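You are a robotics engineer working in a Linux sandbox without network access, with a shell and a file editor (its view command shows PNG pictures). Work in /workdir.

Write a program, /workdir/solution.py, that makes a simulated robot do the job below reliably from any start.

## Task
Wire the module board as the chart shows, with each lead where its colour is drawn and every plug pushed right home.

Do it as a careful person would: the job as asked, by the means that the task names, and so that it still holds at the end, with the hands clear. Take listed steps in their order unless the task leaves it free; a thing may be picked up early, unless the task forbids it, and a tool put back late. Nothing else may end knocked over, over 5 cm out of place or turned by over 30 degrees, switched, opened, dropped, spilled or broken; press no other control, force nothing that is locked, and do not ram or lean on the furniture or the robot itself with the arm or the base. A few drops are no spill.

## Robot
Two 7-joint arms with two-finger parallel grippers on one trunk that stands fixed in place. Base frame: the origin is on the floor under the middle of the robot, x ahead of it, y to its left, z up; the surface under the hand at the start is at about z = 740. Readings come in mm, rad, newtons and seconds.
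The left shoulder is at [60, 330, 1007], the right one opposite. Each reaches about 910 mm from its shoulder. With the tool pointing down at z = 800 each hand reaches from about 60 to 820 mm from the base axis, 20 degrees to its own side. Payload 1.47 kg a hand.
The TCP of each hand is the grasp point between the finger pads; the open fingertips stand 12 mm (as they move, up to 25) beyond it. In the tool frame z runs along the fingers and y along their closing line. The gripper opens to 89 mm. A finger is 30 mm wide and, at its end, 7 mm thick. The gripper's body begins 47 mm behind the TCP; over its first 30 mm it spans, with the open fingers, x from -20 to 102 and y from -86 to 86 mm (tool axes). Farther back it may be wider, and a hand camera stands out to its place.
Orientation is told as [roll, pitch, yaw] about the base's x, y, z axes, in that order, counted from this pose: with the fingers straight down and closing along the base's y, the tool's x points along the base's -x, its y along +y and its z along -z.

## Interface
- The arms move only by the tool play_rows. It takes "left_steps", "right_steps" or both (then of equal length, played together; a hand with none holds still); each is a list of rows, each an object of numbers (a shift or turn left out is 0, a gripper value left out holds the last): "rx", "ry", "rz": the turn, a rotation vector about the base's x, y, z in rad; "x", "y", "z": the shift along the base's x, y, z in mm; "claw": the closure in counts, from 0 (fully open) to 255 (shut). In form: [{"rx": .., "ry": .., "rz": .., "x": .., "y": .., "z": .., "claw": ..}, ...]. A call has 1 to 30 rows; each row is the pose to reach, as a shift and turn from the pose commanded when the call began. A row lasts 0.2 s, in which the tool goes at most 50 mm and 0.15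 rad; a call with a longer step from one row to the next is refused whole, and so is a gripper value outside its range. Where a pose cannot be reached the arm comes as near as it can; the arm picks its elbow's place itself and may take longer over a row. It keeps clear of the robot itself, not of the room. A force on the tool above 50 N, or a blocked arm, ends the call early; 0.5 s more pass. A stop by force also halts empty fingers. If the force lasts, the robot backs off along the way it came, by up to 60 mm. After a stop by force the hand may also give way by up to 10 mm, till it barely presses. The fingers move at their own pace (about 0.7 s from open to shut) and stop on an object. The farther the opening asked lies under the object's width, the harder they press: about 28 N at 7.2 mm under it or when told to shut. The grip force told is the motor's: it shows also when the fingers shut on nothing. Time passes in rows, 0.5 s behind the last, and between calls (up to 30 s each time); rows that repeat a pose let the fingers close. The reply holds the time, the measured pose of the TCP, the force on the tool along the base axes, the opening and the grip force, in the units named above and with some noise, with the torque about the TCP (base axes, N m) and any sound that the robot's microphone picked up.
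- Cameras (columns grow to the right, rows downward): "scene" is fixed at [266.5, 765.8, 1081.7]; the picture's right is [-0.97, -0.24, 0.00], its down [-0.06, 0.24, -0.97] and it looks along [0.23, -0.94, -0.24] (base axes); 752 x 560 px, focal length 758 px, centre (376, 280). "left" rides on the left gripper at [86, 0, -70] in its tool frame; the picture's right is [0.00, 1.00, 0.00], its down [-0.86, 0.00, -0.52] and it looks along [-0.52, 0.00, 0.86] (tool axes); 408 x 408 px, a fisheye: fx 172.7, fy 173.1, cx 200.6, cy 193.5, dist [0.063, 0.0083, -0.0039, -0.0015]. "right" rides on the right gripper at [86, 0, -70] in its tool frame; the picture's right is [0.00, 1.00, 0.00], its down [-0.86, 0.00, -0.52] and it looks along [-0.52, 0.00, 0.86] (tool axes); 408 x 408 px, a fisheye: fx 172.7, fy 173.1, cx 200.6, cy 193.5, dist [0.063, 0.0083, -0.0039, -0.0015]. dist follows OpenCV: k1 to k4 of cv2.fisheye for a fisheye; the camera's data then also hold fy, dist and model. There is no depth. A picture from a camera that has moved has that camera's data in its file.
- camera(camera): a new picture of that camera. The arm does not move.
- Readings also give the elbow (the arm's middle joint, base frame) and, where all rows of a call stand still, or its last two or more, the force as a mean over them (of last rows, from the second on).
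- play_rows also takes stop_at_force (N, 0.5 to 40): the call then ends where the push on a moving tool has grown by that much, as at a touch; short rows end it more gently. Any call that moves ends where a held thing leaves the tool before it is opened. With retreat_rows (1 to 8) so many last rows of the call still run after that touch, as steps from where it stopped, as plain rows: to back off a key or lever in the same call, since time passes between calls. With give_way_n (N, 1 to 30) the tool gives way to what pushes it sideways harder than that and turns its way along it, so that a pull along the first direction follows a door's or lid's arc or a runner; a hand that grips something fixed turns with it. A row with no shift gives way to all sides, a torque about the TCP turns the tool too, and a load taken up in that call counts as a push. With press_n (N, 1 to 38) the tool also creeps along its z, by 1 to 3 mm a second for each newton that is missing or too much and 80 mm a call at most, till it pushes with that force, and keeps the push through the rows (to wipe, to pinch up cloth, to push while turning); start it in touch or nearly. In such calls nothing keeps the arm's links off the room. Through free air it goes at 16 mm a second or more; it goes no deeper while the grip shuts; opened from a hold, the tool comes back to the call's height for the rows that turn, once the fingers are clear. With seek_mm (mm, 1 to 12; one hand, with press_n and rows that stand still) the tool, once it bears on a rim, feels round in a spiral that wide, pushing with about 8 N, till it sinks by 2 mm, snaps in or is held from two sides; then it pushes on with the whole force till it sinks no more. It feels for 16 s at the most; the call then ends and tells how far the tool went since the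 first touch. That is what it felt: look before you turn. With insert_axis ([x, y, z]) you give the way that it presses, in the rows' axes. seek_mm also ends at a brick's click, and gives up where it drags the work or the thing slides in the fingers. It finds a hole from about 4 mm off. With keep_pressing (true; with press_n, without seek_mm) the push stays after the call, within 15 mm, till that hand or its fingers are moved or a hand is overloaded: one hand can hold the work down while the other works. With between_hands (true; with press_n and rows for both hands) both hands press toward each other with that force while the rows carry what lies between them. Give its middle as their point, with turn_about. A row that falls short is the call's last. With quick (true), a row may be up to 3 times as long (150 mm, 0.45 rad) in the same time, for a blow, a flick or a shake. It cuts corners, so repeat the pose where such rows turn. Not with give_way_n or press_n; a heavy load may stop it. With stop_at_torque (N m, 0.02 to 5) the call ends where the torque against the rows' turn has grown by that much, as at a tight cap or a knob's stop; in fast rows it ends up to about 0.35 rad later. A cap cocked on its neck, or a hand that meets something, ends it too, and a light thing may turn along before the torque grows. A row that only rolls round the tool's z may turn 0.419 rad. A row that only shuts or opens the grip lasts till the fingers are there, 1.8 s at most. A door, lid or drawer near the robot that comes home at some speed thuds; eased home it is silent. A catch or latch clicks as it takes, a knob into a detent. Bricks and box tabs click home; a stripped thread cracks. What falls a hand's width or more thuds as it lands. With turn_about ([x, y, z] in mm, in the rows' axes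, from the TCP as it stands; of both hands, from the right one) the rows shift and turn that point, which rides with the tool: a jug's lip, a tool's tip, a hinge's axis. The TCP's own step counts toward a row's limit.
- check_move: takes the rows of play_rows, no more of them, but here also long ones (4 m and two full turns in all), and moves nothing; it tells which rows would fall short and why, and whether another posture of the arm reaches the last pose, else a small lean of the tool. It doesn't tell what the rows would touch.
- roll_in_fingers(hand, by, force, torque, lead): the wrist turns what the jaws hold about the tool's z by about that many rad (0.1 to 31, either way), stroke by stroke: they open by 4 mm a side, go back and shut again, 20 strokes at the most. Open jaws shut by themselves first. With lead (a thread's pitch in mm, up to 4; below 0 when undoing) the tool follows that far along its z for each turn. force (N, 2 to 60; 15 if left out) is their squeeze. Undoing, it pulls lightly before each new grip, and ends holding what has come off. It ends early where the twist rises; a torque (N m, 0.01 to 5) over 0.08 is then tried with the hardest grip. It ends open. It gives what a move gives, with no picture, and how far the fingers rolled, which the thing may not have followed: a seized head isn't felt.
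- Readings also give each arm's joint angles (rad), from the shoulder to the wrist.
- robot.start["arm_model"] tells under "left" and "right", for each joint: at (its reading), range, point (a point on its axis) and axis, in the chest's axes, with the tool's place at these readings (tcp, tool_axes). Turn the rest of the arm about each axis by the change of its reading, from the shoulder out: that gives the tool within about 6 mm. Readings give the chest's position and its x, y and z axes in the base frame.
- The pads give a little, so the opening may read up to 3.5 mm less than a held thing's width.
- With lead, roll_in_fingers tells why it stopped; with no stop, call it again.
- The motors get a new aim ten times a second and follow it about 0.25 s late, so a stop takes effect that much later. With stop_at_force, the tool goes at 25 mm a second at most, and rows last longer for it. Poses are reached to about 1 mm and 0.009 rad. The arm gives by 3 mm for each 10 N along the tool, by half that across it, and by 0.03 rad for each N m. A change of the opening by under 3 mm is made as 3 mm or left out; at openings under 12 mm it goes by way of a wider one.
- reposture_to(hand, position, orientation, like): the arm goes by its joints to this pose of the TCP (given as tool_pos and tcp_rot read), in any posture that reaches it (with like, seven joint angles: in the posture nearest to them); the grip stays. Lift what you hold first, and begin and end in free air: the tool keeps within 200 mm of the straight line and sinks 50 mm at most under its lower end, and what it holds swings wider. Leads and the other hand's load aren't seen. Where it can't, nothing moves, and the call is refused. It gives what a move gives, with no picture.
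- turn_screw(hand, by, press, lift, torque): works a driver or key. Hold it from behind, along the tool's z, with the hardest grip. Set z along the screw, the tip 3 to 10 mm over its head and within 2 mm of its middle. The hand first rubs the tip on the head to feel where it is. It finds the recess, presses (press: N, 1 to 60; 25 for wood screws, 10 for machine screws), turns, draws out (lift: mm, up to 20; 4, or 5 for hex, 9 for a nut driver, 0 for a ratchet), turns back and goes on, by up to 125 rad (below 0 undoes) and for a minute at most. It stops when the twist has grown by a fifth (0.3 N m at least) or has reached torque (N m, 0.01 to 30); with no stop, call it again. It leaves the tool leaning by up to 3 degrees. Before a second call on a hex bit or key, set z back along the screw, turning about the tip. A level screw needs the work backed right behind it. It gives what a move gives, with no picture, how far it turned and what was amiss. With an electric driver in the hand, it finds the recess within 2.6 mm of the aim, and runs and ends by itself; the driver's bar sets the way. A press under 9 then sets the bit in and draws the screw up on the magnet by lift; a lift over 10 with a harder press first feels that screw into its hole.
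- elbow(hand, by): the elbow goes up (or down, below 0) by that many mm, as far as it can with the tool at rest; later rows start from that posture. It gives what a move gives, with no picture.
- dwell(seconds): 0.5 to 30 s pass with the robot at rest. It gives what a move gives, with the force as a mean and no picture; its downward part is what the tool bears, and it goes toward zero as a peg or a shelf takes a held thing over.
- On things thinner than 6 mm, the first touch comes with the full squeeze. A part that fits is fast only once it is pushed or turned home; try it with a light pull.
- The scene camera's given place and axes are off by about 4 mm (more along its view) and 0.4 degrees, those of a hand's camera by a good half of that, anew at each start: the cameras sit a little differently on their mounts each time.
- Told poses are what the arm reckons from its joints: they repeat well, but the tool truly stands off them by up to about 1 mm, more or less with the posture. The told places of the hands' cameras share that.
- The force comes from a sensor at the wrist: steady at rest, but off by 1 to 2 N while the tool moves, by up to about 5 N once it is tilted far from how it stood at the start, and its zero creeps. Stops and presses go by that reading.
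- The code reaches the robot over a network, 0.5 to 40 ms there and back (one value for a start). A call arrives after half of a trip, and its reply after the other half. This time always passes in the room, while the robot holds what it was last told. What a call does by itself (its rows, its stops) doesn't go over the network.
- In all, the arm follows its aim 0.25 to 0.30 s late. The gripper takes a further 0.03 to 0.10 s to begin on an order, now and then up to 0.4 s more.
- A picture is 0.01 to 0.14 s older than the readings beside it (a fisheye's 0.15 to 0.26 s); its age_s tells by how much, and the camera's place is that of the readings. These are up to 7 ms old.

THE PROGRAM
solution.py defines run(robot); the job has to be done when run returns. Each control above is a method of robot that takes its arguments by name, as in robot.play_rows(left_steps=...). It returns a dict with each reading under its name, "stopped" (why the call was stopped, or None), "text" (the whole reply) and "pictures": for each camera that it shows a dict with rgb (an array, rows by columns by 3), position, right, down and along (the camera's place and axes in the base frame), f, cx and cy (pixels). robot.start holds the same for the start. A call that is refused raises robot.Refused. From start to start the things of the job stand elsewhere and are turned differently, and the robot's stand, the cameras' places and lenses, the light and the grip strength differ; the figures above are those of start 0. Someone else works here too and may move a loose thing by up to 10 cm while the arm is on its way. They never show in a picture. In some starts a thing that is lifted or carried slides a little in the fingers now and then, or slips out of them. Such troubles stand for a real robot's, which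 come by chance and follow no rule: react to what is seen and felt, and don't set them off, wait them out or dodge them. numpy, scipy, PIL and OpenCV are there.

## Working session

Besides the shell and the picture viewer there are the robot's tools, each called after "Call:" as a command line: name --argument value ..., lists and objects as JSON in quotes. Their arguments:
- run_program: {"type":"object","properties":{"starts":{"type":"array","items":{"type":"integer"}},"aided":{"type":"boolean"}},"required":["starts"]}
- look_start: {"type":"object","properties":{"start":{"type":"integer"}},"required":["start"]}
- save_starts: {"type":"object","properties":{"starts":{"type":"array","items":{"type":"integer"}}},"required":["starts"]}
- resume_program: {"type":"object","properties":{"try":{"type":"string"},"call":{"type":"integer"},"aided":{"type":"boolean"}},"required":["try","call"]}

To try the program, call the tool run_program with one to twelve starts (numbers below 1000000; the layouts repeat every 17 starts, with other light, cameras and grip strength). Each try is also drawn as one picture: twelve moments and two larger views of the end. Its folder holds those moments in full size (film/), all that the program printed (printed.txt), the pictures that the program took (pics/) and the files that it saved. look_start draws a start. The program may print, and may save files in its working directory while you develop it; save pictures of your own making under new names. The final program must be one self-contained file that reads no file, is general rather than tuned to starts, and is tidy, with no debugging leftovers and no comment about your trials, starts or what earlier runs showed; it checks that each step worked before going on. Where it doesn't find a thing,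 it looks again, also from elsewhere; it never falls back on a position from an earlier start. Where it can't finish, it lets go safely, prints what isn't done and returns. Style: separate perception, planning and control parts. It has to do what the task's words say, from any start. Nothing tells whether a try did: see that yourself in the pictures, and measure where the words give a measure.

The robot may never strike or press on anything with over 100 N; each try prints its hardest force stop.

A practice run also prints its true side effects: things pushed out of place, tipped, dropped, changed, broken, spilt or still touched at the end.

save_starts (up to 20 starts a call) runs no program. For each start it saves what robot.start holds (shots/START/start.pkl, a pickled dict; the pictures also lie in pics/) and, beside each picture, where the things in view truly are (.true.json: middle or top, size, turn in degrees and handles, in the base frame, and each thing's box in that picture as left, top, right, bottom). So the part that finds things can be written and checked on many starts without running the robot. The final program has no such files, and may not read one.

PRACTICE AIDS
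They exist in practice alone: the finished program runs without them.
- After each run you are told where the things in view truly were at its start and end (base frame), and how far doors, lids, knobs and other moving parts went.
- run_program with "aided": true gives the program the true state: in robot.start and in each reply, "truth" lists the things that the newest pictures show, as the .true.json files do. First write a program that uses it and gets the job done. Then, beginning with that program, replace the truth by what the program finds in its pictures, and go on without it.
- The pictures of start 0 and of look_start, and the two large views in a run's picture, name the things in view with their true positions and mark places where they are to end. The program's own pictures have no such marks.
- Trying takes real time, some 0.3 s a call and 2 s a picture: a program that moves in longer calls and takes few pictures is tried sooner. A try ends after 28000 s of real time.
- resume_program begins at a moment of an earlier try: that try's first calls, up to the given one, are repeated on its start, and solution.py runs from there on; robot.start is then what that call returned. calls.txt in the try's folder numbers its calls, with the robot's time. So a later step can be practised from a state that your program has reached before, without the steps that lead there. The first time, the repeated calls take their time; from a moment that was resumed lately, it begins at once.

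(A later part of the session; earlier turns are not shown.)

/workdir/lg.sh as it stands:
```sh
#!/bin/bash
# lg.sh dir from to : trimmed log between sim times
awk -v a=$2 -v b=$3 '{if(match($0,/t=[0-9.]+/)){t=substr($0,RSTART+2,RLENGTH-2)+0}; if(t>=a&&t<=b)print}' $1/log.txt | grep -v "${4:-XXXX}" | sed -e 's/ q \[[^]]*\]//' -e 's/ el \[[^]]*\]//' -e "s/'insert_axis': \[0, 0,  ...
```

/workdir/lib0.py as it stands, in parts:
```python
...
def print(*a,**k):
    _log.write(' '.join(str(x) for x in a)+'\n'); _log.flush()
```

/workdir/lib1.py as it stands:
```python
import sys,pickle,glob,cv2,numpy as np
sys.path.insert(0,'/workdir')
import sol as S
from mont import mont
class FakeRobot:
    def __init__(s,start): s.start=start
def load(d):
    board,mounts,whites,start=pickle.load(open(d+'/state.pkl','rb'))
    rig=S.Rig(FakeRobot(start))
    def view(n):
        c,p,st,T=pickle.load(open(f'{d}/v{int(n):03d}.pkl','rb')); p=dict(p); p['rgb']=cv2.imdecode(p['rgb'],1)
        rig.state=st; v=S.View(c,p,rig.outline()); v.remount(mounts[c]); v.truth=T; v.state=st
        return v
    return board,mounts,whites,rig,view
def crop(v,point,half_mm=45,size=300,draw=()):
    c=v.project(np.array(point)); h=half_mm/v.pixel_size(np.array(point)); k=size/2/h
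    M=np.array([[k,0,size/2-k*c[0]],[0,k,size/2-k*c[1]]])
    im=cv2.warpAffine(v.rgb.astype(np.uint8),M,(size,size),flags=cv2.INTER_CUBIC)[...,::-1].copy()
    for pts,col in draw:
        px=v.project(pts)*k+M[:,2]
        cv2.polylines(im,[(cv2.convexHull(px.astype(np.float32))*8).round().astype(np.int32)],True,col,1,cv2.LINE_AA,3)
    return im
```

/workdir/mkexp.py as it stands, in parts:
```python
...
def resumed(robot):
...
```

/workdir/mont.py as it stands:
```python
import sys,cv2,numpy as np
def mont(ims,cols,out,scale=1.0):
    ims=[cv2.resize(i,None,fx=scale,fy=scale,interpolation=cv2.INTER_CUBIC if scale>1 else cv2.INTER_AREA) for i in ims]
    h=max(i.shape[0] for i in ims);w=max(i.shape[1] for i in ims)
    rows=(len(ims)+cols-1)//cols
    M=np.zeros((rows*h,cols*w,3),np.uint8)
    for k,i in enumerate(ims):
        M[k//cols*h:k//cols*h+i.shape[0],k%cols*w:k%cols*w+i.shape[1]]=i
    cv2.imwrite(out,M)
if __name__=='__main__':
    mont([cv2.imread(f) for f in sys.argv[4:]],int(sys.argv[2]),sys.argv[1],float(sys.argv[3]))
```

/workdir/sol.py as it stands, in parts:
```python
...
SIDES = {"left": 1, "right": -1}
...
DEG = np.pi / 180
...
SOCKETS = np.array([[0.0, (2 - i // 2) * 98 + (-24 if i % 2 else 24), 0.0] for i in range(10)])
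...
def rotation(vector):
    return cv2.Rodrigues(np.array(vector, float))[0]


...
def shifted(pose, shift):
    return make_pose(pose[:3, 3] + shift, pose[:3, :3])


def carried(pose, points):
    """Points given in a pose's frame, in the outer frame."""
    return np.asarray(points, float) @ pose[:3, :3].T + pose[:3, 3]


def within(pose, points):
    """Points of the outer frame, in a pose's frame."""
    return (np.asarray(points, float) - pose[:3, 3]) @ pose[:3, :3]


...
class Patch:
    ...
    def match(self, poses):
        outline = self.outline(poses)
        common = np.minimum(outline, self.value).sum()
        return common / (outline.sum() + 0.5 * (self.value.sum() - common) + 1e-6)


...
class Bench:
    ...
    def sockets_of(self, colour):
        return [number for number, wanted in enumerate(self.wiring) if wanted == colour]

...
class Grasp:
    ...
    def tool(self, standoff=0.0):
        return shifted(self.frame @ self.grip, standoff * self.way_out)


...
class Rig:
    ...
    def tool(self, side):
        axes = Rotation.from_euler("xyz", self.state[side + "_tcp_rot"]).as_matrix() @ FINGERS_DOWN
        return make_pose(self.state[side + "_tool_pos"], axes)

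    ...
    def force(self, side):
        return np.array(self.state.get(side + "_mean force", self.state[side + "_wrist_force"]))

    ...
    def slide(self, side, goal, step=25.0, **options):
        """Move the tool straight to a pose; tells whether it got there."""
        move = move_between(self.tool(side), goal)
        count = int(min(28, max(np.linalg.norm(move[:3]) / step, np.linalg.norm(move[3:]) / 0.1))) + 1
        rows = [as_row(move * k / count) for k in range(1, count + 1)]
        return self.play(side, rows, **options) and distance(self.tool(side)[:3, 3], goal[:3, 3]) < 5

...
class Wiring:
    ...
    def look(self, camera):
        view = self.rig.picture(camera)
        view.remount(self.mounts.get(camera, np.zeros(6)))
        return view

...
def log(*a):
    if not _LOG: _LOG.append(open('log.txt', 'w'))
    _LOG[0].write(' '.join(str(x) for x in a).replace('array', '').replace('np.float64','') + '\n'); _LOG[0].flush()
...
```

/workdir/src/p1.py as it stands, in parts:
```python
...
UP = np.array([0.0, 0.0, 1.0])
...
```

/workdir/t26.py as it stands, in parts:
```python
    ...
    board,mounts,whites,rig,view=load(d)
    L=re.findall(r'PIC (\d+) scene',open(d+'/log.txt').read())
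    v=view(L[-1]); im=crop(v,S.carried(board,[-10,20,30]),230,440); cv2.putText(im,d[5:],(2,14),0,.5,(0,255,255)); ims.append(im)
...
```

View /workdir/v/m.png

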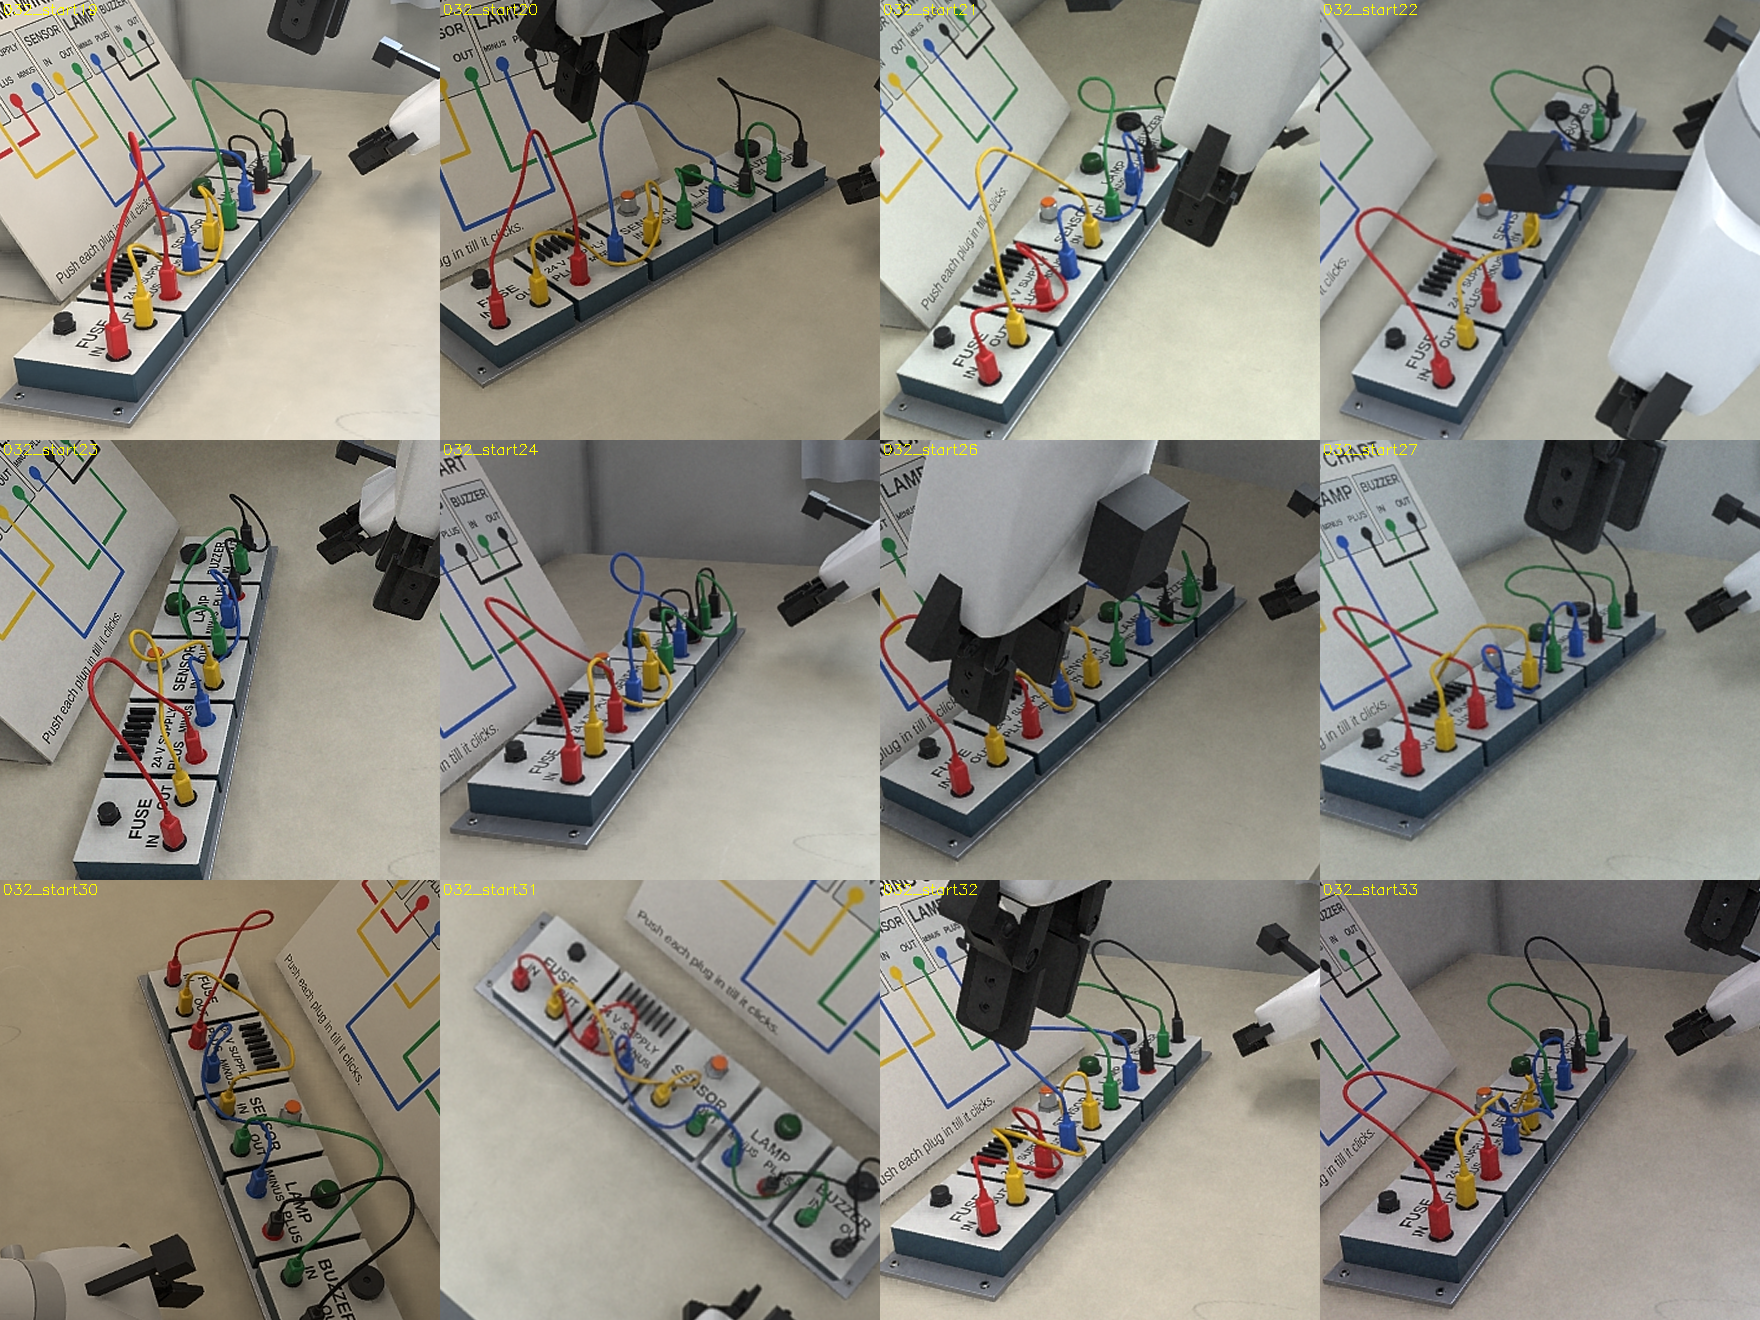

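```bash
cd /workdir; cat > t27.py <<'E'
import re
lab={19:'AMAAM',20:'AMAMA',21:'MAMA?',22:'AMMAM',23:'AMM?A',24:'AMAMM',26:'AM?MA',27:'AMMAA',30:'AMMAA',31:'MMMM?',32:'MMAAA',33:'AMMAA'}
C=['red','yellow','blue','green','black']; Y=lambda i:(2-i//2)*98+(24 if i%2==0 else -24)
out=[]
for s,l in lab.items():
    jobs={}
    for line in open(f'runs/032_start{s}/log.txt'):
        m=re.match(r'\s*REJOB t=(\d+) (\w+) \[\s*(-?\d+)\.\s+(-?\d+)\.\s+(-?\d+)\.\] h(-?\d+) p(-?\d+) (\w) lean(-?\d+).*-> (\d+) f(-?\d+)\s+turn(-?\d+)',line)
        if m: jobs.setdefault(m[2],{}).pop(m[10],None); jobs[m[2]][m[10]]=m
    for c,k in zip(C,l):
        a,b=list(jobs[c].values())[-2:]
        y1,y2=Y(int(a[10])),Y(int(b[10])); sg=1 if y2>y1 else -1
        out.append((k,c,s,'%s>%s'%(a[10],b[10]),'x',int(b[3]),'dy',sg*(int(b[4])-y1),'h',sg*int(b[6]),'turn',sg*int(b[12]),'f',sg*int(a[11]),sg*int(b[11]),'turn1',sg*int(a[12])))
for o in sorted(out,key=lambda o:(o[0],o[1])): print(*o)
E
python3 t27.py
```

```text
? black 21 7>9 x -102 dy 30 h -180 turn 0 f 0 0 turn1 136
? black 31 7>9 x -95 dy -86 h 170 turn -5 f -30 -15 turn1 143
? blue 26 3>6 x -90 dy 9 h 144 turn 36 f 0 0 turn1 161
? green 23 8>5 x -129 dy -40 h -159 turn -36 f -15 -15 turn1 -171
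A black 20 7>9 x -132 dy -99 h -177 turn -4 f -30 0 turn1 118
A black 23 9>7 x -84 dy 47 h 135 turn 45 f 0 0 turn1 192
A black 26 7>9 x -99 dy -10 h -160 turn -5 f 0 15 turn1 191
A black 27 7>9 x -96 dy 43 h -161 turn -19 f 15 0 turn1 210
A black 30 7>9 x -104 dy 96 h 178 turn 2 f 15 0 turn1 -146
A black 32 7>9 x -103 dy 106 h 174 turn -25 f 15 -30 turn1 -77
A black 33 7>9 x -100 dy 98 h 178 turn -13 f 15 -15 turn1 -141
A blue 19 3>6 x -139 dy 23 h -172 turn -7 f 0 0 turn1 -149
A blue 20 6>3 x -77 dy 48 h -158 turn -6 f 0 15 turn1 -169
A blue 24 6>3 x -90 dy 6 h 143 turn 37 f 0 0 turn1 200
A blue 32 3>6 x -101 dy 63 h 174 turn 21 f 0 15 turn1 175
A green 19 8>5 x -118 dy 101 h -179 turn -1 f 30 0 turn1 -159
A green 21 8>5 x -104 dy -34 h 161 turn 19 f -15 0 turn1 -206
A green 22 8>5 x -148 dy 97 h 158 turn 22 f 15 0 turn1 -167
A green 27 8>5 x -98 dy -8 h -155 turn -25 f 0 0 turn1 -176
A green 30 8>5 x -95 dy -16 h -150 turn -29 f 0 0 turn1 -176
A green 32 8>5 x -115 dy 87 h 174 turn -9 f 15 -15 turn1 -143
A green 33 8>5 x -95 dy -9 h -156 turn -9 f 0 15 turn1 -177
A red 19 0>2 x -91 dy 73 h -169 turn -25 f 30 -15 turn1 200
A red 20 0>2 x -93 dy 65 h -167 turn -28 f 30 -15 turn1 188
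A red 22 2>0 x -108 dy 117 h 169 turn -3 f 15 -15 turn1 -128
A red 23 2>0 x -110 dy 124 h 166 turn -16 f 15 -30 turn1 -157
A red 24 2>0 x -109 dy 117 h 168 turn 12 f 15 0 turn1 -160
A red 26 2>0 x -125 dy 106 h 178 turn -13 f 15 -15 turn1 -138
A red 27 2>0 x -113 dy 98 h 173 turn 7 f 0 0 turn1 -154
A red 30 2>0 x -93 dy 70 h 163 turn 18 f 30 0 turn1 -118
A red 33 0>2 x -129 dy 86 h -178 turn 14 f 15 15 turn1 -162
A yellow 21 4>1 x -65 dy -10 h -135 turn -30 f 0 15 turn1 158
M black 19 7>9 x -109 dy 97 h 149 turn 32 f 0 0 turn1 169
M black 22 7>9 x -141 dy 116 h 151 turn 29 f 0 0 turn1 166
M black 24 7>9 x -153 dy 20 h 169 turn 11 f 0 0 turn1 162
M blue 21 6>3 x -89 dy 18 h 142 turn 38 f 0 0 turn1 176
M blue 22 6>3 x -109 dy 85 h 168 turn 12 f 0 0 turn1 -175
M blue 23 6>3 x -58 dy -31 h 156 turn 9 f 0 -15 turn1 166
M blue 27 3>6 x -90 dy 11 h 143 turn 37 f 0 0 turn1 167
M blue 30 3>6 x -109 dy 7 h 160 turn 27 f 0 0 turn1 -169
M blue 31 3>6 x -161 dy 22 h 140 turn 25 f 0 -15 turn1 180
M blue 33 3>6 x -109 dy 18 h 158 turn 29 f 0 0 turn1 -154
M green 20 8>5 x -103 dy 32 h -178 turn -2 f 0 0 turn1 168
M green 24 8>5 x -92 dy -62 h 166 turn -1 f 0 -15 turn1 160
M green 26 8>5 x -95 dy -37 h -173 turn 8 f -30 15 turn1 137
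M green 31 8>5 x -120 dy 111 h 153 turn 27 f 15 0 turn1 -166
M red 21 2>0 x -148 dy 27 h 165 turn -1 f 15 -15 turn1 178
M red 31 2>0 x -105 dy 25 h 151 turn 30 f 0 0 turn1 185
M red 32 2>0 x -71 dy 13 h 143 turn 22 f 0 -15 turn1 -164
M yellow 19 4>1 x -128 dy -94 h -169 turn 3 f 0 15 turn1 -132
M yellow 20 4>1 x -101 dy -92 h -169 turn -11 f 15 0 turn1 180
M yellow 22 4>1 x -68 dy -31 h -177 turn -3 f 0 0 turn1 -169
M yellow 23 4>1 x -77 dy -80 h -158 turn 8 f -15 30 turn1 89
M yellow 24 4>1 x -157 dy -23 h 171 turn 8 f -15 0 turn1 170
M yellow 26 4>1 x -109 dy 107 h 147 turn 33 f 0 0 turn1 -178
M yellow 27 4>1 x -69 dy -3 h -150 turn -30 f 0 0 turn1 -153
M yellow 30 4>1 x -63 dy -4 h -146 turn -18 f 0 15 turn1 168
M yellow 31 4>1 x -138 dy -78 h -154 turn -26 f -15 0 turn1 -186
M yellow 32 4>1 x -100 dy -28 h -151 turn -14 f -15 15 turn1 -199
M yellow 33 4>1 x -152 dy 15 h 179 turn -14 f 0 -15 turn1 140
```

```bash
cd /workdir; cat mkexp.py; cat x9.py; cat build.py; ./lg.sh runs/032_start27 150 200 "SURVEY\|CLOSE"; grep -n "^\s*1[0-9][0-9]\b" runs/032_start27/calls.txt | cut -c1-100 | sed -n 1,100p | awk '{print}' | tail -60
```

```text
import sys,subprocess,pickle
# mkexp.py rundir body.py : solution.py = library + embedded state + experiment body
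subprocess.run(['python3','build.py'])
st=open(sys.argv[1]+'/state.pkl','rb').read()
src=open('sol.py').read()+'\nSTATE=pickle.loads(%r)\n'%st+'''
def resumed(robot):
    board,mounts,whites,start=STATE
    now=robot.start
    class P:
        Refused=robot.Refused
        def __getattr__(s,k): return getattr(robot,k)
    p=P(); p.start=start
    w=Wiring(p); w.rig.state=now if 'time' in now and 'left_tool_pos' in now else robot.dwell(seconds=0.5)
    w.bench=Bench(board,('red','yellow','red','blue','yellow','green','blue','black','green','black')); w.mounts=mounts; w.whites=whites
    return w
'''+open(sys.argv[2]).read()+'''
_exp=run
def run(robot):
    try: _exp(robot)
    except Exception: log(traceback.format_exc()); print('CRASH',traceback.format_exc()[-400:])
'''
open('solution.py','w').write(src)
def run(robot):
    w=resumed(robot); rig=w.rig; b=w.bench; side='right'
    def T(): w.look(side); print([(np.round(t['centre'],1).tolist(),t.get('tilt')) for t in _G['truth'] if t['name']=='yellow plug'])
    top=rig.tool(side); top=shifted(top,-30*top[:3,0]); rig.slide(side,top); rig.set_gap(side,22)
    rig.slide(side,shifted(top,-21*UP)); rig.slide(side,shifted(top,-45*UP),step=5,stop_at_force=6)
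    print(rig.tool(side)[:3,3],rig.gap(side),rig.force(side))
    rig.play(side,[{'claw':int(255*(1-g/89))} for g in (25,29,33,37,41,45,49,53,57,60,60)],press_n=4)
    print(rig.tool(side)[:3,3],rig.gap(side),rig.force(side),rig.state['time'])
    rig.slide(side,top); T()
import sys,glob,re
final='final' in sys.argv
out=''
for f in sorted(glob.glob('/workdir/src/p[0-9].py')):
    out+=open(f).read()
if final:
    out=''.join(l for l in out.splitlines(True) if '#DBG' not in l)
else:
    out+=open('/workdir/src/dbg.py').read()
open('/workdir/sol.py','w').write(out)
if 'put' in sys.argv or final: open('/workdir/solution.py','w').write(out)
 REJOB t=150 blue [-90. 63. -23.] h-143 p22 r lean30 d5 a-2 r0 o30 -> 6 f0 turn-37 c1.3
 t=150.8 r swing [609.8 -38.5 822.] F [-0.2 -0.1 -0.3] g29.9 dq0.03 
 t=151.7 r rows1 [613.5 -35.4 801.7] F [-0.1 0.3 -0.4] g29.9 
 t=153.2 r rows5 [619. -31.9 778.8] F [-0.3 0.2 -0.2] g29.9 {'stop_at_force': 6} 
 AT [0.1 -0.2 0.2]
 t=154.4 r rows2 [619.1 -32. 779.] F [-0.09 0.06 0.07] g19.5 
NO: EDGES 19.5 True
 t=155.7 r rows2 [619.1 -32. 779.] F [-0.11 0.14 -0.08] g29.9 
 t=158.0 r rows2 [608.9 -38.7 821.4] F [-0.2 0. -0.1] g30.4 {'stop_at_force': 3.5} 
 t=159.2 r swing [622.4 -53.3 820.] F [-0.2 -0.5 -0.4] g30.4 dq0.02 
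 t=159.9 r rows1 [623.1 -45.8 799.7] F [0.1 -0.2 -0.2] g30.4 
 t=161.4 r rows5 [623.3 -36.6 776.7] F [0.2 -0.4 -0.3] g29.9 {'stop_at_force': 6} 
 AT [-0.4 0.6 -0.5]
 t=162.8 r rows2 [623.3 -36.7 776.5] F [0.15 -0.55 -0.4] g14.0 
 t=165.1 r rows6 [621.9 -54.4 819.5] F [0.3 0. -0.5] g14.0 {'stop_at_force': 8.0} 
 t=168.2 r rows9 [556.8 -52.8 818.9] F [-0.2 -0.7 -0.6] g14.0 {'stop_at_force': 8.0} 
 t=169.7 r swing [564.9 -87.7 834.] F [-0.8 0.4 -0.3] g14.0 dq0.01 
 t=171.3 r swing [572.2 -117.8 846.2] F [-0.9 0.9 0.1] g14.0 dq0.08 
 t=172.8 r swing [562.8 -113.2 839.8] F [-1.7 0.3 1.] g14.0 dq0.01 
 t=173.8 r swing [628. -174. 856.9] F [-1.5 0.9 0.6] g14.0 dq0.03 
 t=174.8 r swing [683.5 -174.8 838.2] F [-1.5 0.3 0.8] g14.0 dq0.02 
 PIC 22 right
 HOLD2 g14.0 est [0. 0. 0.] [0. -0.] m0.00 true [0.3 -0.5 1.1] tilt 5
 t=178.2 r rows4 [683.4 -174.4 824.4] F [-1.8 0.8 0.7] g14.0 {'stop_at_force': 6} 
 t=183.0 r rows7 [684.2 -173.9 811.7] F [-2.86 -0.02 7.83] g14.0 {'press_n': 12.0, 'seek_mm': 6} went [0.7, 0.3, -10.2]|STOP sank
 t=184.1 r rows3 [684.3 -174.4 811.8] F [-1.72 3.62 -1.01] g14.0 
 t=185.3 r rows3 [684.4 -173.7 811.9] F [-3.64 -2.39 1.36] g14.0 
 t=186.4 r rows3 [684.3 -174. 811.9] F [-1.77 -0.15 0.47] g14.0 
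 t=187.5 r rows3 [684.9 -174. 812.3] F [-4.78 -0.95 6.22] g14.0 
 t=188.7 r rows3 [685. -174. 812.3] F [-6.76 -1.2 11.39] g14.0 
 t=189.8 r rows3 [685. -174.1 812.3] F [-7.6 -1.18 16.36] g14.0 
 t=190.9 r rows3 [684.9 -174.1 812.2] F [-4.92 -0.37 17.55] g14.0 
 t=192.1 r rows3 [685.2 -174. 812.3] F [-5.74 -0.52 20.15] g14.0 
 t=193.2 r rows3 [686. -174.2 812.6] F [-3.81 0.07 18.36] g14.0 
 t=194.3 r rows3 [686.8 -174.1 812.9] F [-4.92 0.41 19.91] g14.0 
 t=195.5 r rows3 [683. -174. 805.1] F [0.26 1.01 14.5] g14.0 heard: snap
 t=197.0 r rows5 [683.2 -174.1 805.1] F [-1.32 0.21 3.29] g14.0 
PRESSED True True [0.2 0.4 -1.4]
 t=198.2 r rows2 [683.3 -173.9 804.1] F [-1.3 0.5 1.47] g20.0 
140:140 200.2 s play_rows
141:141 201.3 s play_rows
142:142 204.1 s play_rows
143:143 205.2 s play_rows
144:144 209.3 s play_rows
145:145 211.8 s reposture_to
146:146 212.8 s dwell
147:147 212.8 s camera
148:148 212.8 s camera
149:149 218.7 s reposture_to
150:150 221.0 s reposture_to
151:151 223.2 s reposture_to
152:152 224.2 s dwell
153:153 224.2 s camera
154:154 228.7 s reposture_to
155:155 229.7 s dwell
156:156 229.7 s camera
157:157 231.0 s reposture_to
158:158 231.7 s play_rows
159:159 233.3 s play_rows
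160:160 234.6 s play_rows
161:161 236.9 s play_rows
162:162 237.7 s play_rows
163:163 239.0 s reposture_to
164:164 240.2 s reposture_to
165:165 241.4 s reposture_to
166:166 242.6 s reposture_to
167:167 243.7 s reposture_to
168:168 244.6 s reposture_to
169:169 245.9 s reposture_to
170:170 247.7 s reposture_to
171:171 249.4 s reposture_to
172:172 250.4 s reposture_to
173:173 251.4 s dwell
174:174 251.4 s camera
175:175 252.4 s dwell
176:176 253.7 s play_rows
177:177 257.1 s play_rows
178:178 258.2 s play_rows
179:179 259.3 s play_rows
180:180 260.5 s play_rows
181:181 261.6 s play_rows
182:182 262.7 s play_rows
183:183 263.9 s play_rows
184:184 265.0 s play_rows
185:185 266.1 s play_rows
186:186 267.3 s play_rows
187:187 268.4 s play_rows
188:188 269.6 s play_rows
189:189 271.1 s play_rows
190:190 272.2 s play_rows
191:191 274.3 s play_rows
192:192 275.5 s play_rows
193:193 278.2 s play_rows
194:194 279.4 s play_rows
195:195 283.5 s play_rows
196:196 285.5 s reposture_to
197:197 286.5 s dwell
198:198 286.5 s camera
199:199 286.5 s camera
```

```bash
cd /workdir; cat > t28.py <<'E'
import re,sys
# list call numbers at which a second plug is at 'before'
for d in sys.argv[1:]:
    calls=[(int(l.split()[0]),float(l.split()[1]),l.split()[3]) for l in open(d+'/calls.txt') if l[0].isdigit() or l.strip()[0].isdigit()]
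    L=open(d+'/log.txt').read().split('\n'); seen={}; job=None
    for i,l in enumerate(L):
        m=re.match(r'\s*(?:RE)?JOB t=(\d+) (\w+).*-> (\w+)',l)
        if m: job=m
        if l.startswith('  HOLD2'):
            t=float(re.search(r't=([\d.]+)',L[i-3])[1]); c=min(calls,key=lambda c:abs(c[1]-t))
            print(d[5:],job[2],job[3],c[0],end=' | ')
    print()
E
python3 t28.py runs/032_start27 runs/032_start23 runs/032_start30 runs/032_start19 runs/032_start22
cat > x10.py <<'E'
def run(robot):
    w=resumed(robot); rig=w.rig; b=w.bench; B=b.board
    side=min(SIDES,key=rig.gap); tool=rig.tool(side); here=within(B,tool[:3,3])
    n=int(np.abs(SOCKETS[:,1]-here[1]).argmin()); m=[k for k in b.sockets_of(b.wiring[n]) if k!=n][0]
    y1,y2=SOCKETS[m,1],SOCKETS[n,1]; s=np.sign(y2-y1)
    def go(x,y,z,**k):
        ok=rig.slide(side,shifted(tool,B[:3,:3]@[x+55,y-y2,z-62]),**k); print(x,y,z,ok,rig.force(side).round(1)); w.look('scene')
    w.look('scene')
    go(-55,y1+s*60,230,stop_at_force=3.5)
    go(-55,y1+s*60,150)
    go(-55,y1+s*60,80)
    go(-55,y2,62)
    go(0,y2,44)
E
python3 mkexp.py runs/032_start27 x10.py
```

```text
032_start27 blue 3 73 | 032_start27 blue 6 120 | 032_start27 red 2 171 | 032_start27 red 0 215 | 032_start27 green 8 267 | 032_start27 green 5 321 | 032_start27 yellow 4 368 | 032_start27 yellow 1 629 | 032_start27 black 7 679 | 032_start27 black 9 720 | 
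032_start23 blue 6 81 | 032_start23 blue 3 180 | 032_start23 green 8 233 | 032_start23 green 5 315 | 032_start23 yellow 4 563 | 032_start23 yellow 1 606 | 032_start23 black 9 659 | 032_start23 black 7 713 | 032_start23 red 2 759 | 032_start23 red 0 803 | 
032_start30 red 2 78 | 032_start30 red 0 118 | 032_start30 blue 3 164 | 032_start30 blue 6 205 | 032_start30 green 8 253 | 032_start30 green 5 306 | 032_start30 black 7 359 | 032_start30 black 9 411 | 032_start30 yellow 4 488 | 032_start30 yellow 1 907 | 
032_start19 blue 3 75 | 032_start19 blue 6 116 | 032_start19 yellow 4 163 | 032_start19 yellow 1 205 | 032_start19 green 8 251 | 032_start19 green 5 291 | 032_start19 black 7 341 | 032_start19 black 9 386 | 032_start19 red 0 437 | 032_start19 red 2 484 | 
032_start22 blue 6 74 | 032_start22 blue 3 114 | 032_start22 blue 3 216 | 032_start22 red 2 267 | 032_start22 red 0 307 | 032_start22 yellow 4 358 | 032_start22 yellow 1 403 | 032_start22 green 8 455 | 032_start22 green 5 506 | 032_start22 black 7 556 | 032_start22 black 9 596 | 
```

Call:
resume_program --try "032_start27" --call 120

```text
start 27: the program ran to its end; ended at 188 s after 11 calls; force stops 0; side effects: wt blue lead b is still touched; picture: runs/033_start27/film.png
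truly, at the start (base frame, mm): red lead middle [473.0, 167.0, 743.0]; red plug middle [573.0, 144.0, 747.0], turned -115.0 degrees; red plug middle [554.0, 103.0, 747.0], turned -115.0 degrees; yellow lead middle [476.0, -155.0, 743.0]; yellow plug middle [576.0, -180.0, 747.0], turned -116.0 degrees; yellow plug middle [556.0, -219.0, 747.0], turned -117.0 degrees; green lead middle [456.0, -314.0, 743.0]; green plug middle [557.0, -296.0, 747.0], turned -93.0 degrees; green plug middle [555.0, -342.0, 747.0], turned -93.0 degrees; black lead middle [478.0, -18.0, 743.0]; black plug middle [565.0, 36.0, 747.0], turned -70.0 degrees; black plug middle [581.0, -7.0, 747.0], turned -72.0 degrees; blue lead middle [505.0, -57.0, 745.0]; blue plug middle [613.0, -66.0, 747.0], turned -102.0 degrees; blue plug middle [588.0, -111.0, 747.0], turned -108.0 degrees
truly, at the end (base frame, mm): red lead middle [473.0, 167.0, 743.0]; red plug middle [573.0, 144.0, 747.0], turned -115.0 degrees; red plug middle [554.0, 103.0, 747.0], turned -115.0 degrees; yellow lead middle [476.0, -155.0, 743.0]; yellow plug middle [576.0, -180.0, 747.0], turned -116.0 degrees; yellow plug middle [556.0, -219.0, 747.0], turned -117.0 degrees; green lead middle [456.0, -314.0, 743.0]; green plug middle [557.0, -296.0, 747.0], turned -93.0 degrees; green plug middle [555.0, -342.0, 747.0], turned -93.0 degrees; black lead middle [478.0, -17.0, 743.0]; black plug middle [565.0, 36.0, 747.0], turned -70.0 degrees; black plug middle [581.0, -6.0, 747.0], turned -73.0 degrees; blue lead middle [695.0, -82.0, 829.0]; blue plug middle [702.0, -26.0, 788.0], turned 90.0 degrees; blue plug middle [701.0, -174.0, 820.0], turned 0.0 degrees; wiring chart middle [925.0, -2.0, 873.0], turned -89.0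 degrees
-55 14.0 230 True [-1.5  0.5  0.3]
-55 14.0 150 True [-1.4  0.5  0.9]
-55 14.0 80 True [-1.2  0.4  0.8]
-55 -74.0 62 True [-1.4  0.6  1. ]
0 -74.0 44 True [-1.3  0.9  0.8]
```

```bash
cd /workdir; cat > t29.py <<'E'
from lib1 import *
import re
ims=[];cols=0
for a in sys.argv[1:]:
    d,o=a.split(':'); d='runs/'+d
    import shutil; shutil.copy('runs/'+o+'/state.pkl',d+'/state.pkl')
    board,mounts,whites,rig,view=load(d)
    L=re.findall(r'PIC (\d+) scene',open(d+'/log.txt').read()); cols=len(L)
    for n in L:
        v=view(n); im=crop(v,S.carried(board,[-20,0,90]),200,280); cv2.putText(im,d[5:]+':'+n,(2,14),0,.5,(0,255,255)); ims.append(im)
mont(ims,cols,'v/m.png',1)
E
python3 t29.py 033_start27:032_start27
```

```text
(no output)
```

View /workdir/v/m.png

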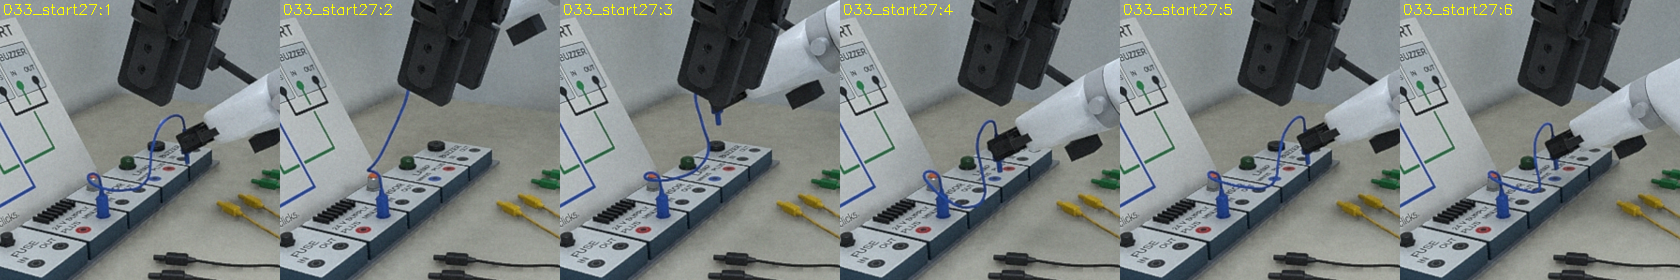

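```bash
cd /workdir; cat > x10.py <<'E'
def run(robot):
    w=resumed(robot); rig=w.rig; b=w.bench; B=b.board
    side=min(SIDES,key=rig.gap); tool=rig.tool(side); here=within(B,tool[:3,3])
    n=int(np.abs(SOCKETS[:,1]-here[1]).argmin()); m=[k for k in b.sockets_of(b.wiring[n]) if k!=n][0]
    y1,y2=SOCKETS[m,1],SOCKETS[n,1]; s=np.sign(y2-y1)
    def go(x,y,z,f=0,pic=True,**k):
        t=shifted(tool,B[:3,:3]@[x+55,y-y2,z-62]); t[:3,:3]=rotation([0,0,s*f*DEG])@t[:3,:3]
        ok=rig.slide(side,t,**k); print(x,y,z,f,ok,rig.force(side).round(1))
        if pic: w.look('scene')
    for f in (-30,-60,-90):
        go(0,y2,50,f)
        go(-30,y1+s*80,210,f,False)
        go(0,y2,50,f)
    go(0,y2,50,-60); go(0,y2,50,-30); go(0,y2,50,0);go(0,y2,50,30);go(0,y2,50,45);go(0,y2,50,0)
E
python3 mkexp.py runs/032_start27 x10.py; sed -i 's/cols=len(L)/cols=min(6,len(L))/' t29.py
```

```text
(no output)
```

Call:
resume_program --try "032_start27" --call 120

```text
start 27: the program ran to its end; ended at 200 s after 27 calls; force stops 0; side effects: wt blue lead b is still touched; picture: runs/034_start27/film.png
truly, at the start (base frame, mm): red lead middle [473.0, 167.0, 743.0]; red plug middle [573.0, 144.0, 747.0], turned -115.0 degrees; red plug middle [554.0, 103.0, 747.0], turned -115.0 degrees; yellow lead middle [476.0, -155.0, 743.0]; yellow plug middle [576.0, -180.0, 747.0], turned -116.0 degrees; yellow plug middle [556.0, -219.0, 747.0], turned -117.0 degrees; green lead middle [456.0, -314.0, 743.0]; green plug middle [557.0, -296.0, 747.0], turned -93.0 degrees; green plug middle [555.0, -342.0, 747.0], turned -93.0 degrees; black lead middle [478.0, -18.0, 743.0]; black plug middle [565.0, 36.0, 747.0], turned -70.0 degrees; black plug middle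 [581.0, -7.0, 747.0], turned -72.0 degrees; blue lead middle [505.0, -57.0, 745.0]; blue plug middle [613.0, -66.0, 747.0], turned -102.0 degrees; blue plug middle [588.0, -111.0, 747.0], turned -108.0 degrees
truly, at the end (base frame, mm): red lead middle [473.0, 167.0, 743.0]; red plug middle [573.0, 144.0, 747.0], turned -115.0 degrees; red plug middle [554.0, 103.0, 747.0], turned -115.0 degrees; yellow lead middle [476.0, -155.0, 743.0]; yellow plug middle [576.0, -180.0, 747.0], turned -116.0 degrees; yellow plug middle [556.0, -219.0, 747.0], turned -117.0 degrees; green lead middle [456.0, -314.0, 743.0]; green plug middle [557.0, -296.0, 747.0], turned -93.0 degrees; green plug middle [555.0, -342.0, 747.0], turned -93.0 degrees; black lead middle [478.0, -17.0, 743.0]; black plug middle [565.0, 36.0, 747.0], turned -70.0 degrees; black plug middle [581.0, -6.0, 747.0], turned -73.0 degrees; blue lead middle [697.0, -82.0, 831.0]; blue plug middle [702.0, -26.0, 788.0], turned 90.0 degrees; blue plug middle [701.0, -172.0, 829.0], turned 0.0 degrees; wiring chart middle [925.0, -2.0, 873.0], turned -89.0 degrees
0 -74.0 50 -30 True [-1.5  0.3  0.3]
-30 -6.0 210 -30 True [-1.6  0.6  0.4]
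0 -74.0 50 -30 True [-1.7  0.4  0.3]
0 -74.0 50 -60 True [-1.1 -0.6  0.3]
-30 -6.0 210 -60 True [-1.5 -0.5 -0.6]
0 -74.0 50 -60 True [-1.2 -0.4 -0.1]
0 -74.0 50 -90 True [-0.8 -0.9  0. ]
-30 -6.0 210 -90 False [-0.9 -0.6 -0.6]
0 -74.0 50 -90 False [-0.8 -0.9  0. ]
0 -74.0 50 -60 True [-1.7 -0.2  0.1]
0 -74.0 50 -30 True [-1.   0.6  0.4]
0 -74.0 50 0 True [-1.3 -0.1  0.5]
0 -74.0 50 30 True [-1.3  0.8  1.2]
0 -74.0 50 45 True [-0.8  1.3  0.6]
0 -74.0 50 0 True [-1.1  0.6  0.4]
```

```bash
cd /workdir; python3 t29.py 034_start27:032_start27
```

```text
(no output)
```

View /workdir/v/m.png

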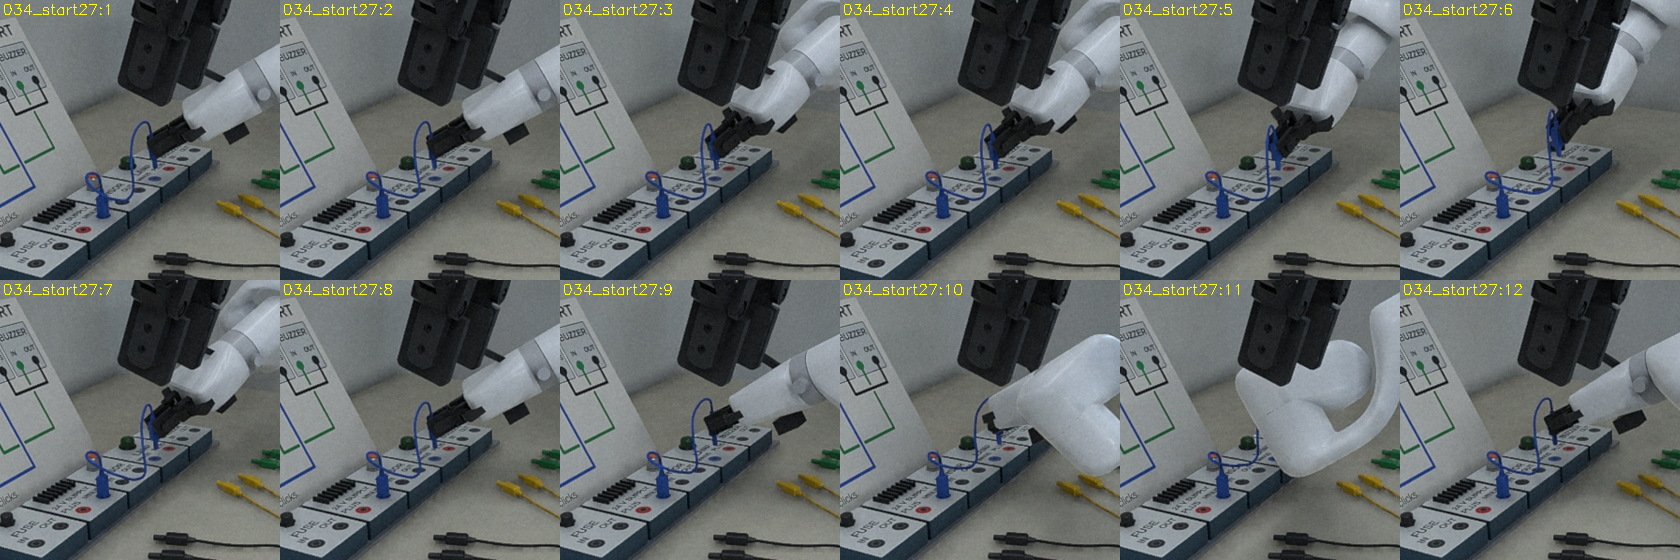

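```bash
cd /workdir; cat > t27.py <<'E'
import re,numpy as np
lab={19:'AMAAM',20:'AMAMA',21:'MAMA?',22:'AMMAM',23:'AMM?A',24:'AMAMM',26:'AM?MA',27:'AMMAA',30:'AMMAA',31:'MMMM?',32:'MMAAA',33:'AMMAA'}
C=['red','yellow','blue','green','black']; Y=lambda i:(2-i//2)*98+(24 if i%2==0 else -24)
out=[]
for s,l in lab.items():
    jobs={}; first={}; sv={}
    for line in open(f'runs/032_start{s}/log.txt'):
        m=re.match(r'SURVEY (\w+) \[\s*(-?\d+)\.\s+(-?\d+)\.\s+(-?\d+)\.\] h(-?\d+)',line)
        if m: sv.setdefault(m[1],[]).append([int(m[i]) for i in (2,3,5)])
        m=re.match(r'\s*REJOB t=(\d+) (\w+) \[\s*(-?\d+)\.\s+(-?\d+)\.\s+(-?\d+)\.\] h(-?\d+) p(-?\d+) (\w) lean(-?\d+).*-> (\d+) f(-?\d+)\s+turn(-?\d+)',line)
        if m:
            if m[2] not in first:
                p=np.array([int(m[3]),int(m[4])]); h=np.radians(int(m[6]))
                q=max(sv[m[2]][-2:],key=lambda q:np.linalg.norm(q[:2]-p)); d=q[:2]-p
                first[m[2]]=round(np.cos(h)*d[1]-np.sin(h)*d[0])
            jobs.setdefault(m[2],{}).pop(m[10],None); jobs[m[2]][m[10]]=m
    for c,k in zip(C,l):
        a,b=list(jobs[c].values())[-2:]
        y1,y2=Y(int(a[10])),Y(int(b[10])); sg=1 if y2>y1 else -1
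        out.append((k,c,s,'%s>%s'%(a[10],b[10]),'natural',-sg*first[c],'dy',sg*(int(b[4])-y1),'f',sg*int(a[11]),sg*int(b[11])))
for o in sorted(out,key=lambda o:(o[0],o[1])): print(*o)
E
python3 t27.py
```

```text
? black 21 7>9 natural 47 dy 30 f 0 0
? black 31 7>9 natural 33 dy -86 f -30 -15
? blue 26 3>6 natural -46 dy 9 f 0 0
? green 23 8>5 natural 46 dy -40 f -15 -15
A black 20 7>9 natural -47 dy -99 f -30 0
A black 23 9>7 natural -46 dy 47 f 0 0
A black 26 7>9 natural 42 dy -10 f 0 15
A black 27 7>9 natural 43 dy 43 f 15 0
A black 30 7>9 natural 42 dy 96 f 15 0
A black 32 7>9 natural 49 dy 106 f 15 -30
A black 33 7>9 natural 46 dy 98 f 15 -15
A blue 19 3>6 natural -46 dy 23 f 0 0
A blue 20 6>3 natural -46 dy 48 f 0 15
A blue 24 6>3 natural -46 dy 6 f 0 0
A blue 32 3>6 natural 47 dy 63 f 0 15
A green 19 8>5 natural 36 dy 101 f 30 0
A green 21 8>5 natural -45 dy -34 f -15 0
A green 22 8>5 natural 44 dy 97 f 15 0
A green 27 8>5 natural 38 dy -8 f 0 0
A green 30 8>5 natural 46 dy -16 f 0 0
A green 32 8>5 natural 46 dy 87 f 15 -15
A green 33 8>5 natural 48 dy -9 f 0 15
A red 19 0>2 natural -47 dy 73 f 30 -15
A red 20 0>2 natural -46 dy 65 f 30 -15
A red 22 2>0 natural 47 dy 117 f 15 -15
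A red 23 2>0 natural 47 dy 124 f 15 -30
A red 24 2>0 natural 46 dy 117 f 15 0
A red 26 2>0 natural -47 dy 106 f 15 -15
A red 27 2>0 natural 46 dy 98 f 0 0
A red 30 2>0 natural -45 dy 70 f 30 0
A red 33 0>2 natural 47 dy 86 f 15 15
A yellow 21 4>1 natural 31 dy -10 f 0 15
M black 19 7>9 natural 46 dy 97 f 0 0
M black 22 7>9 natural 46 dy 116 f 0 0
M black 24 7>9 natural -46 dy 20 f 0 0
M blue 21 6>3 natural -46 dy 18 f 0 0
M blue 22 6>3 natural -45 dy 85 f 0 0
M blue 23 6>3 natural -46 dy -31 f 0 -15
M blue 27 3>6 natural -48 dy 11 f 0 0
M blue 30 3>6 natural -46 dy 7 f 0 0
M blue 31 3>6 natural -46 dy 22 f 0 -15
M blue 33 3>6 natural -42 dy 18 f 0 0
M green 20 8>5 natural 81 dy 32 f 0 0
M green 24 8>5 natural -46 dy -62 f 0 -15
M green 26 8>5 natural 47 dy -37 f -30 15
M green 31 8>5 natural 47 dy 111 f 15 0
M red 21 2>0 natural -47 dy 27 f 15 -15
M red 31 2>0 natural -46 dy 25 f 0 0
M red 32 2>0 natural -46 dy 13 f 0 -15
M yellow 19 4>1 natural -110 dy -94 f 0 15
M yellow 20 4>1 natural -47 dy -92 f 15 0
M yellow 22 4>1 natural 44 dy -31 f 0 0
M yellow 23 4>1 natural 52 dy -80 f -15 30
M yellow 24 4>1 natural 46 dy -23 f -15 0
M yellow 26 4>1 natural 48 dy 107 f 0 0
M yellow 27 4>1 natural 40 dy -3 f 0 0
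M yellow 30 4>1 natural 37 dy -4 f 0 15
M yellow 31 4>1 natural -44 dy -78 f -15 0
M yellow 32 4>1 natural 46 dy -28 f -15 15
M yellow 33 4>1 natural 48 dy 15 f 0 -15
```

```bash
cd /workdir; sed -n 15,60p src/p1.py; cat > x11.py <<'E'
def run(robot):
    w=resumed(robot); rig=w.rig; b=w.bench; B=b.board
    side=min(SIDES,key=rig.gap); tool=rig.tool(side); here=within(B,tool[:3,3])
    n=int(np.abs(SOCKETS[:,1]-here[1]).argmin()); y2=SOCKETS[n,1]
    def at(x,y,z): return shifted(tool,B[:3,:3]@[x+55,y,z+28-62])   # nose tip
    def pic(): rig.slide(side,at(-45,0,25)); w.look(side); w.look('scene')
    def stroke(a,c):
        rig.slide(side,at(*a,15)); rig.slide(side,at(*a,-6),step=3,stop_at_force=3)
        z=(rig.tool(side)-at(*a,0))[2,3]
        ok=rig.slide(side,at(*c,z+0.5),step=5,stop_at_force=6); print(a,c,round(z,1),ok,(rig.tool(side)-at(*c,0))[:3,3].round(1))
        rig.slide(side,shifted(rig.tool(side),20*UP)); pic()
    pic()
    stroke((22,0),(-25,0)); stroke((22,0),(-50,0)); stroke((-20,0),(28,0))
E
python3 mkexp.py runs/032_start27 x11.py
cat > t30.py <<'E'
from lib1 import *
import re,shutil
ims=[];cols=0
for a in sys.argv[1:]:
    d,o,k=a.split(':'); d='runs/'+d
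    shutil.copy('runs/'+o+'/state.pkl',d+'/state.pkl')
    board,mounts,whites,rig,view=load(d)
    L=re.findall(r'PIC (\d+) ',open(d+'/log.txt').read()); cols=min(8,len(L))
    for n in L:
        v=view(n); im=crop(v,S.carried(board,S.SOCKETS[int(k)]),70,220); cv2.putText(im,d[5:]+':'+n,(2,14),0,.5,(0,255,255)); ims.append(im)
mont(ims,cols,'v/m.png',1)
E
```

```text
from scipy.optimize import least_squares
from scipy.spatial.transform import Rotation

# ======================================================================================
# Shapes and geometry
# ======================================================================================

COLOURS = ("red", "yellow", "green", "blue", "black")
SIDES = {"left": 1, "right": -1}
OTHER_SIDE = {"left": "right", "right": "left"}
DEG = np.pi / 180
UP = np.array([0.0, 0.0, 1.0])
FINGERS_DOWN = np.diag([-1.0, 1.0, -1.0])
BENCH_HEIGHT = 740.0

# A plug's frame has its origin in the middle and x toward the nose.
TIP, FRONT, REAR, TAIL = 28.0, 12.0, -18.0, -28.0
BODY_HALF, NOSE_RADIUS, CORD_RADIUS = 7.0, 4.0, 2.0
CORD_LENGTH = 300.0

# The board's frame has its origin amid the row of sockets, x toward the chart and z up.
SOCKETS = np.array([[0.0, (2 - i // 2) * 98 + (-24 if i % 2 else 24), 0.0] for i in range(10)])
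RING_RADIUS = 11.0
BENCH = -36.0
MODULES = np.array([[-26.0, -243.0, BENCH], [84.0, 243.0, -1.0]])
BASE_PLATE = np.array([[-31.0, -265.0, BENCH], [90.0, 265.0, BENCH + 4]])
RAISED_PARTS = np.array([[42.0, -230.0, BENCH], [86.0, 230.0, 32.0]])
WORK_ZONE = np.array([[-305.0, -480.0, BENCH], [75.0, 450.0, 90.0]])

FINGER_END, FINGER_HALF_WIDTH = 25.0, 15.0


def unit(vectors):
    vectors = np.asarray(vectors, float)
    return vectors / (np.linalg.norm(vectors, axis=-1, keepdims=True) + 1e-12)


def wrap(angle):
    return (angle + np.pi) % (2 * np.pi) - np.pi


def rotation(vector):
    return cv2.Rodrigues(np.array(vector, float))[0]


def rotation_vector(matrix):
```

Call:
resume_program --try "032_start27" --call 368

```text
start 27: the program ran to its end; ended at 587 s after 28 calls; force stops 0; side effects: wt yellow lead a is still touched; picture: runs/035_start27/film.png
truly, at the start (base frame, mm): red lead middle [473.0, 167.0, 743.0]; red plug middle [573.0, 144.0, 747.0], turned -115.0 degrees; red plug middle [554.0, 103.0, 747.0], turned -115.0 degrees; yellow lead middle [476.0, -155.0, 743.0]; yellow plug middle [576.0, -180.0, 747.0], turned -116.0 degrees; yellow plug middle [556.0, -219.0, 747.0], turned -117.0 degrees; green lead middle [456.0, -314.0, 743.0]; green plug middle [557.0, -296.0, 747.0], turned -93.0 degrees; green plug middle [555.0, -342.0, 747.0], turned -93.0 degrees; black lead middle [478.0, -18.0, 743.0]; black plug middle [565.0, 36.0, 747.0], turned -70.0 degrees; black plug middle [581.0, -7.0, 747.0], turned -72.0 degrees; blue lead middle [505.0, -57.0, 745.0]; blue plug middle [613.0, -66.0, 747.0], turned -102.0 degrees; blue plug middle [588.0, -111.0, 747.0], turned -108.0 degrees
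truly, at the end (base frame, mm): red lead middle [742.0, 71.0, 873.0]; red plug middle [702.0, 22.0, 788.0], turned 91.0 degrees; red plug middle [702.0, 119.0, 792.0], turned 91.0 degrees; yellow lead middle [703.0, -47.0, 836.0]; yellow plug middle [658.0, -77.0, 828.0], turned 89.0 degrees; yellow plug middle [622.0, -90.0, 754.0], turned 84.0 degrees; green lead middle [719.0, -240.0, 802.0]; green plug middle [702.0, -272.0, 795.0], turned 88.0 degrees; green plug middle [601.0, -269.0, 753.0], turned 74.0 degrees; black lead middle [478.0, -17.0, 743.0]; black plug middle [565.0, 36.0, 747.0], turned -70.0 degrees; black plug middle [581.0, -6.0, 747.0], turned -74.0 degrees; blue lead middle [697.0, -78.0, 812.0]; blue plug middle [702.0, -26.0, 788.0], turned 90.0 degrees; blue plug middle [702.0, -174.0, 788.0], turned 1.0 degrees; wiring chart middle [925.0, -2.0, 873.0], turned -89.0 degrees
(22, 0) (-25, 0) 0.8 True [0.  0.5 1.3]
(22, 0) (-50, 0) 0.8 True [-0.3 -0.   1.2]
(-20, 0) (28, 0) 4.5 True [-0.3 -0.7  4.7]
```

```bash
cd /workdir; python3 t30.py 035_start27:032_start27:4
```

```text
(no output)
```

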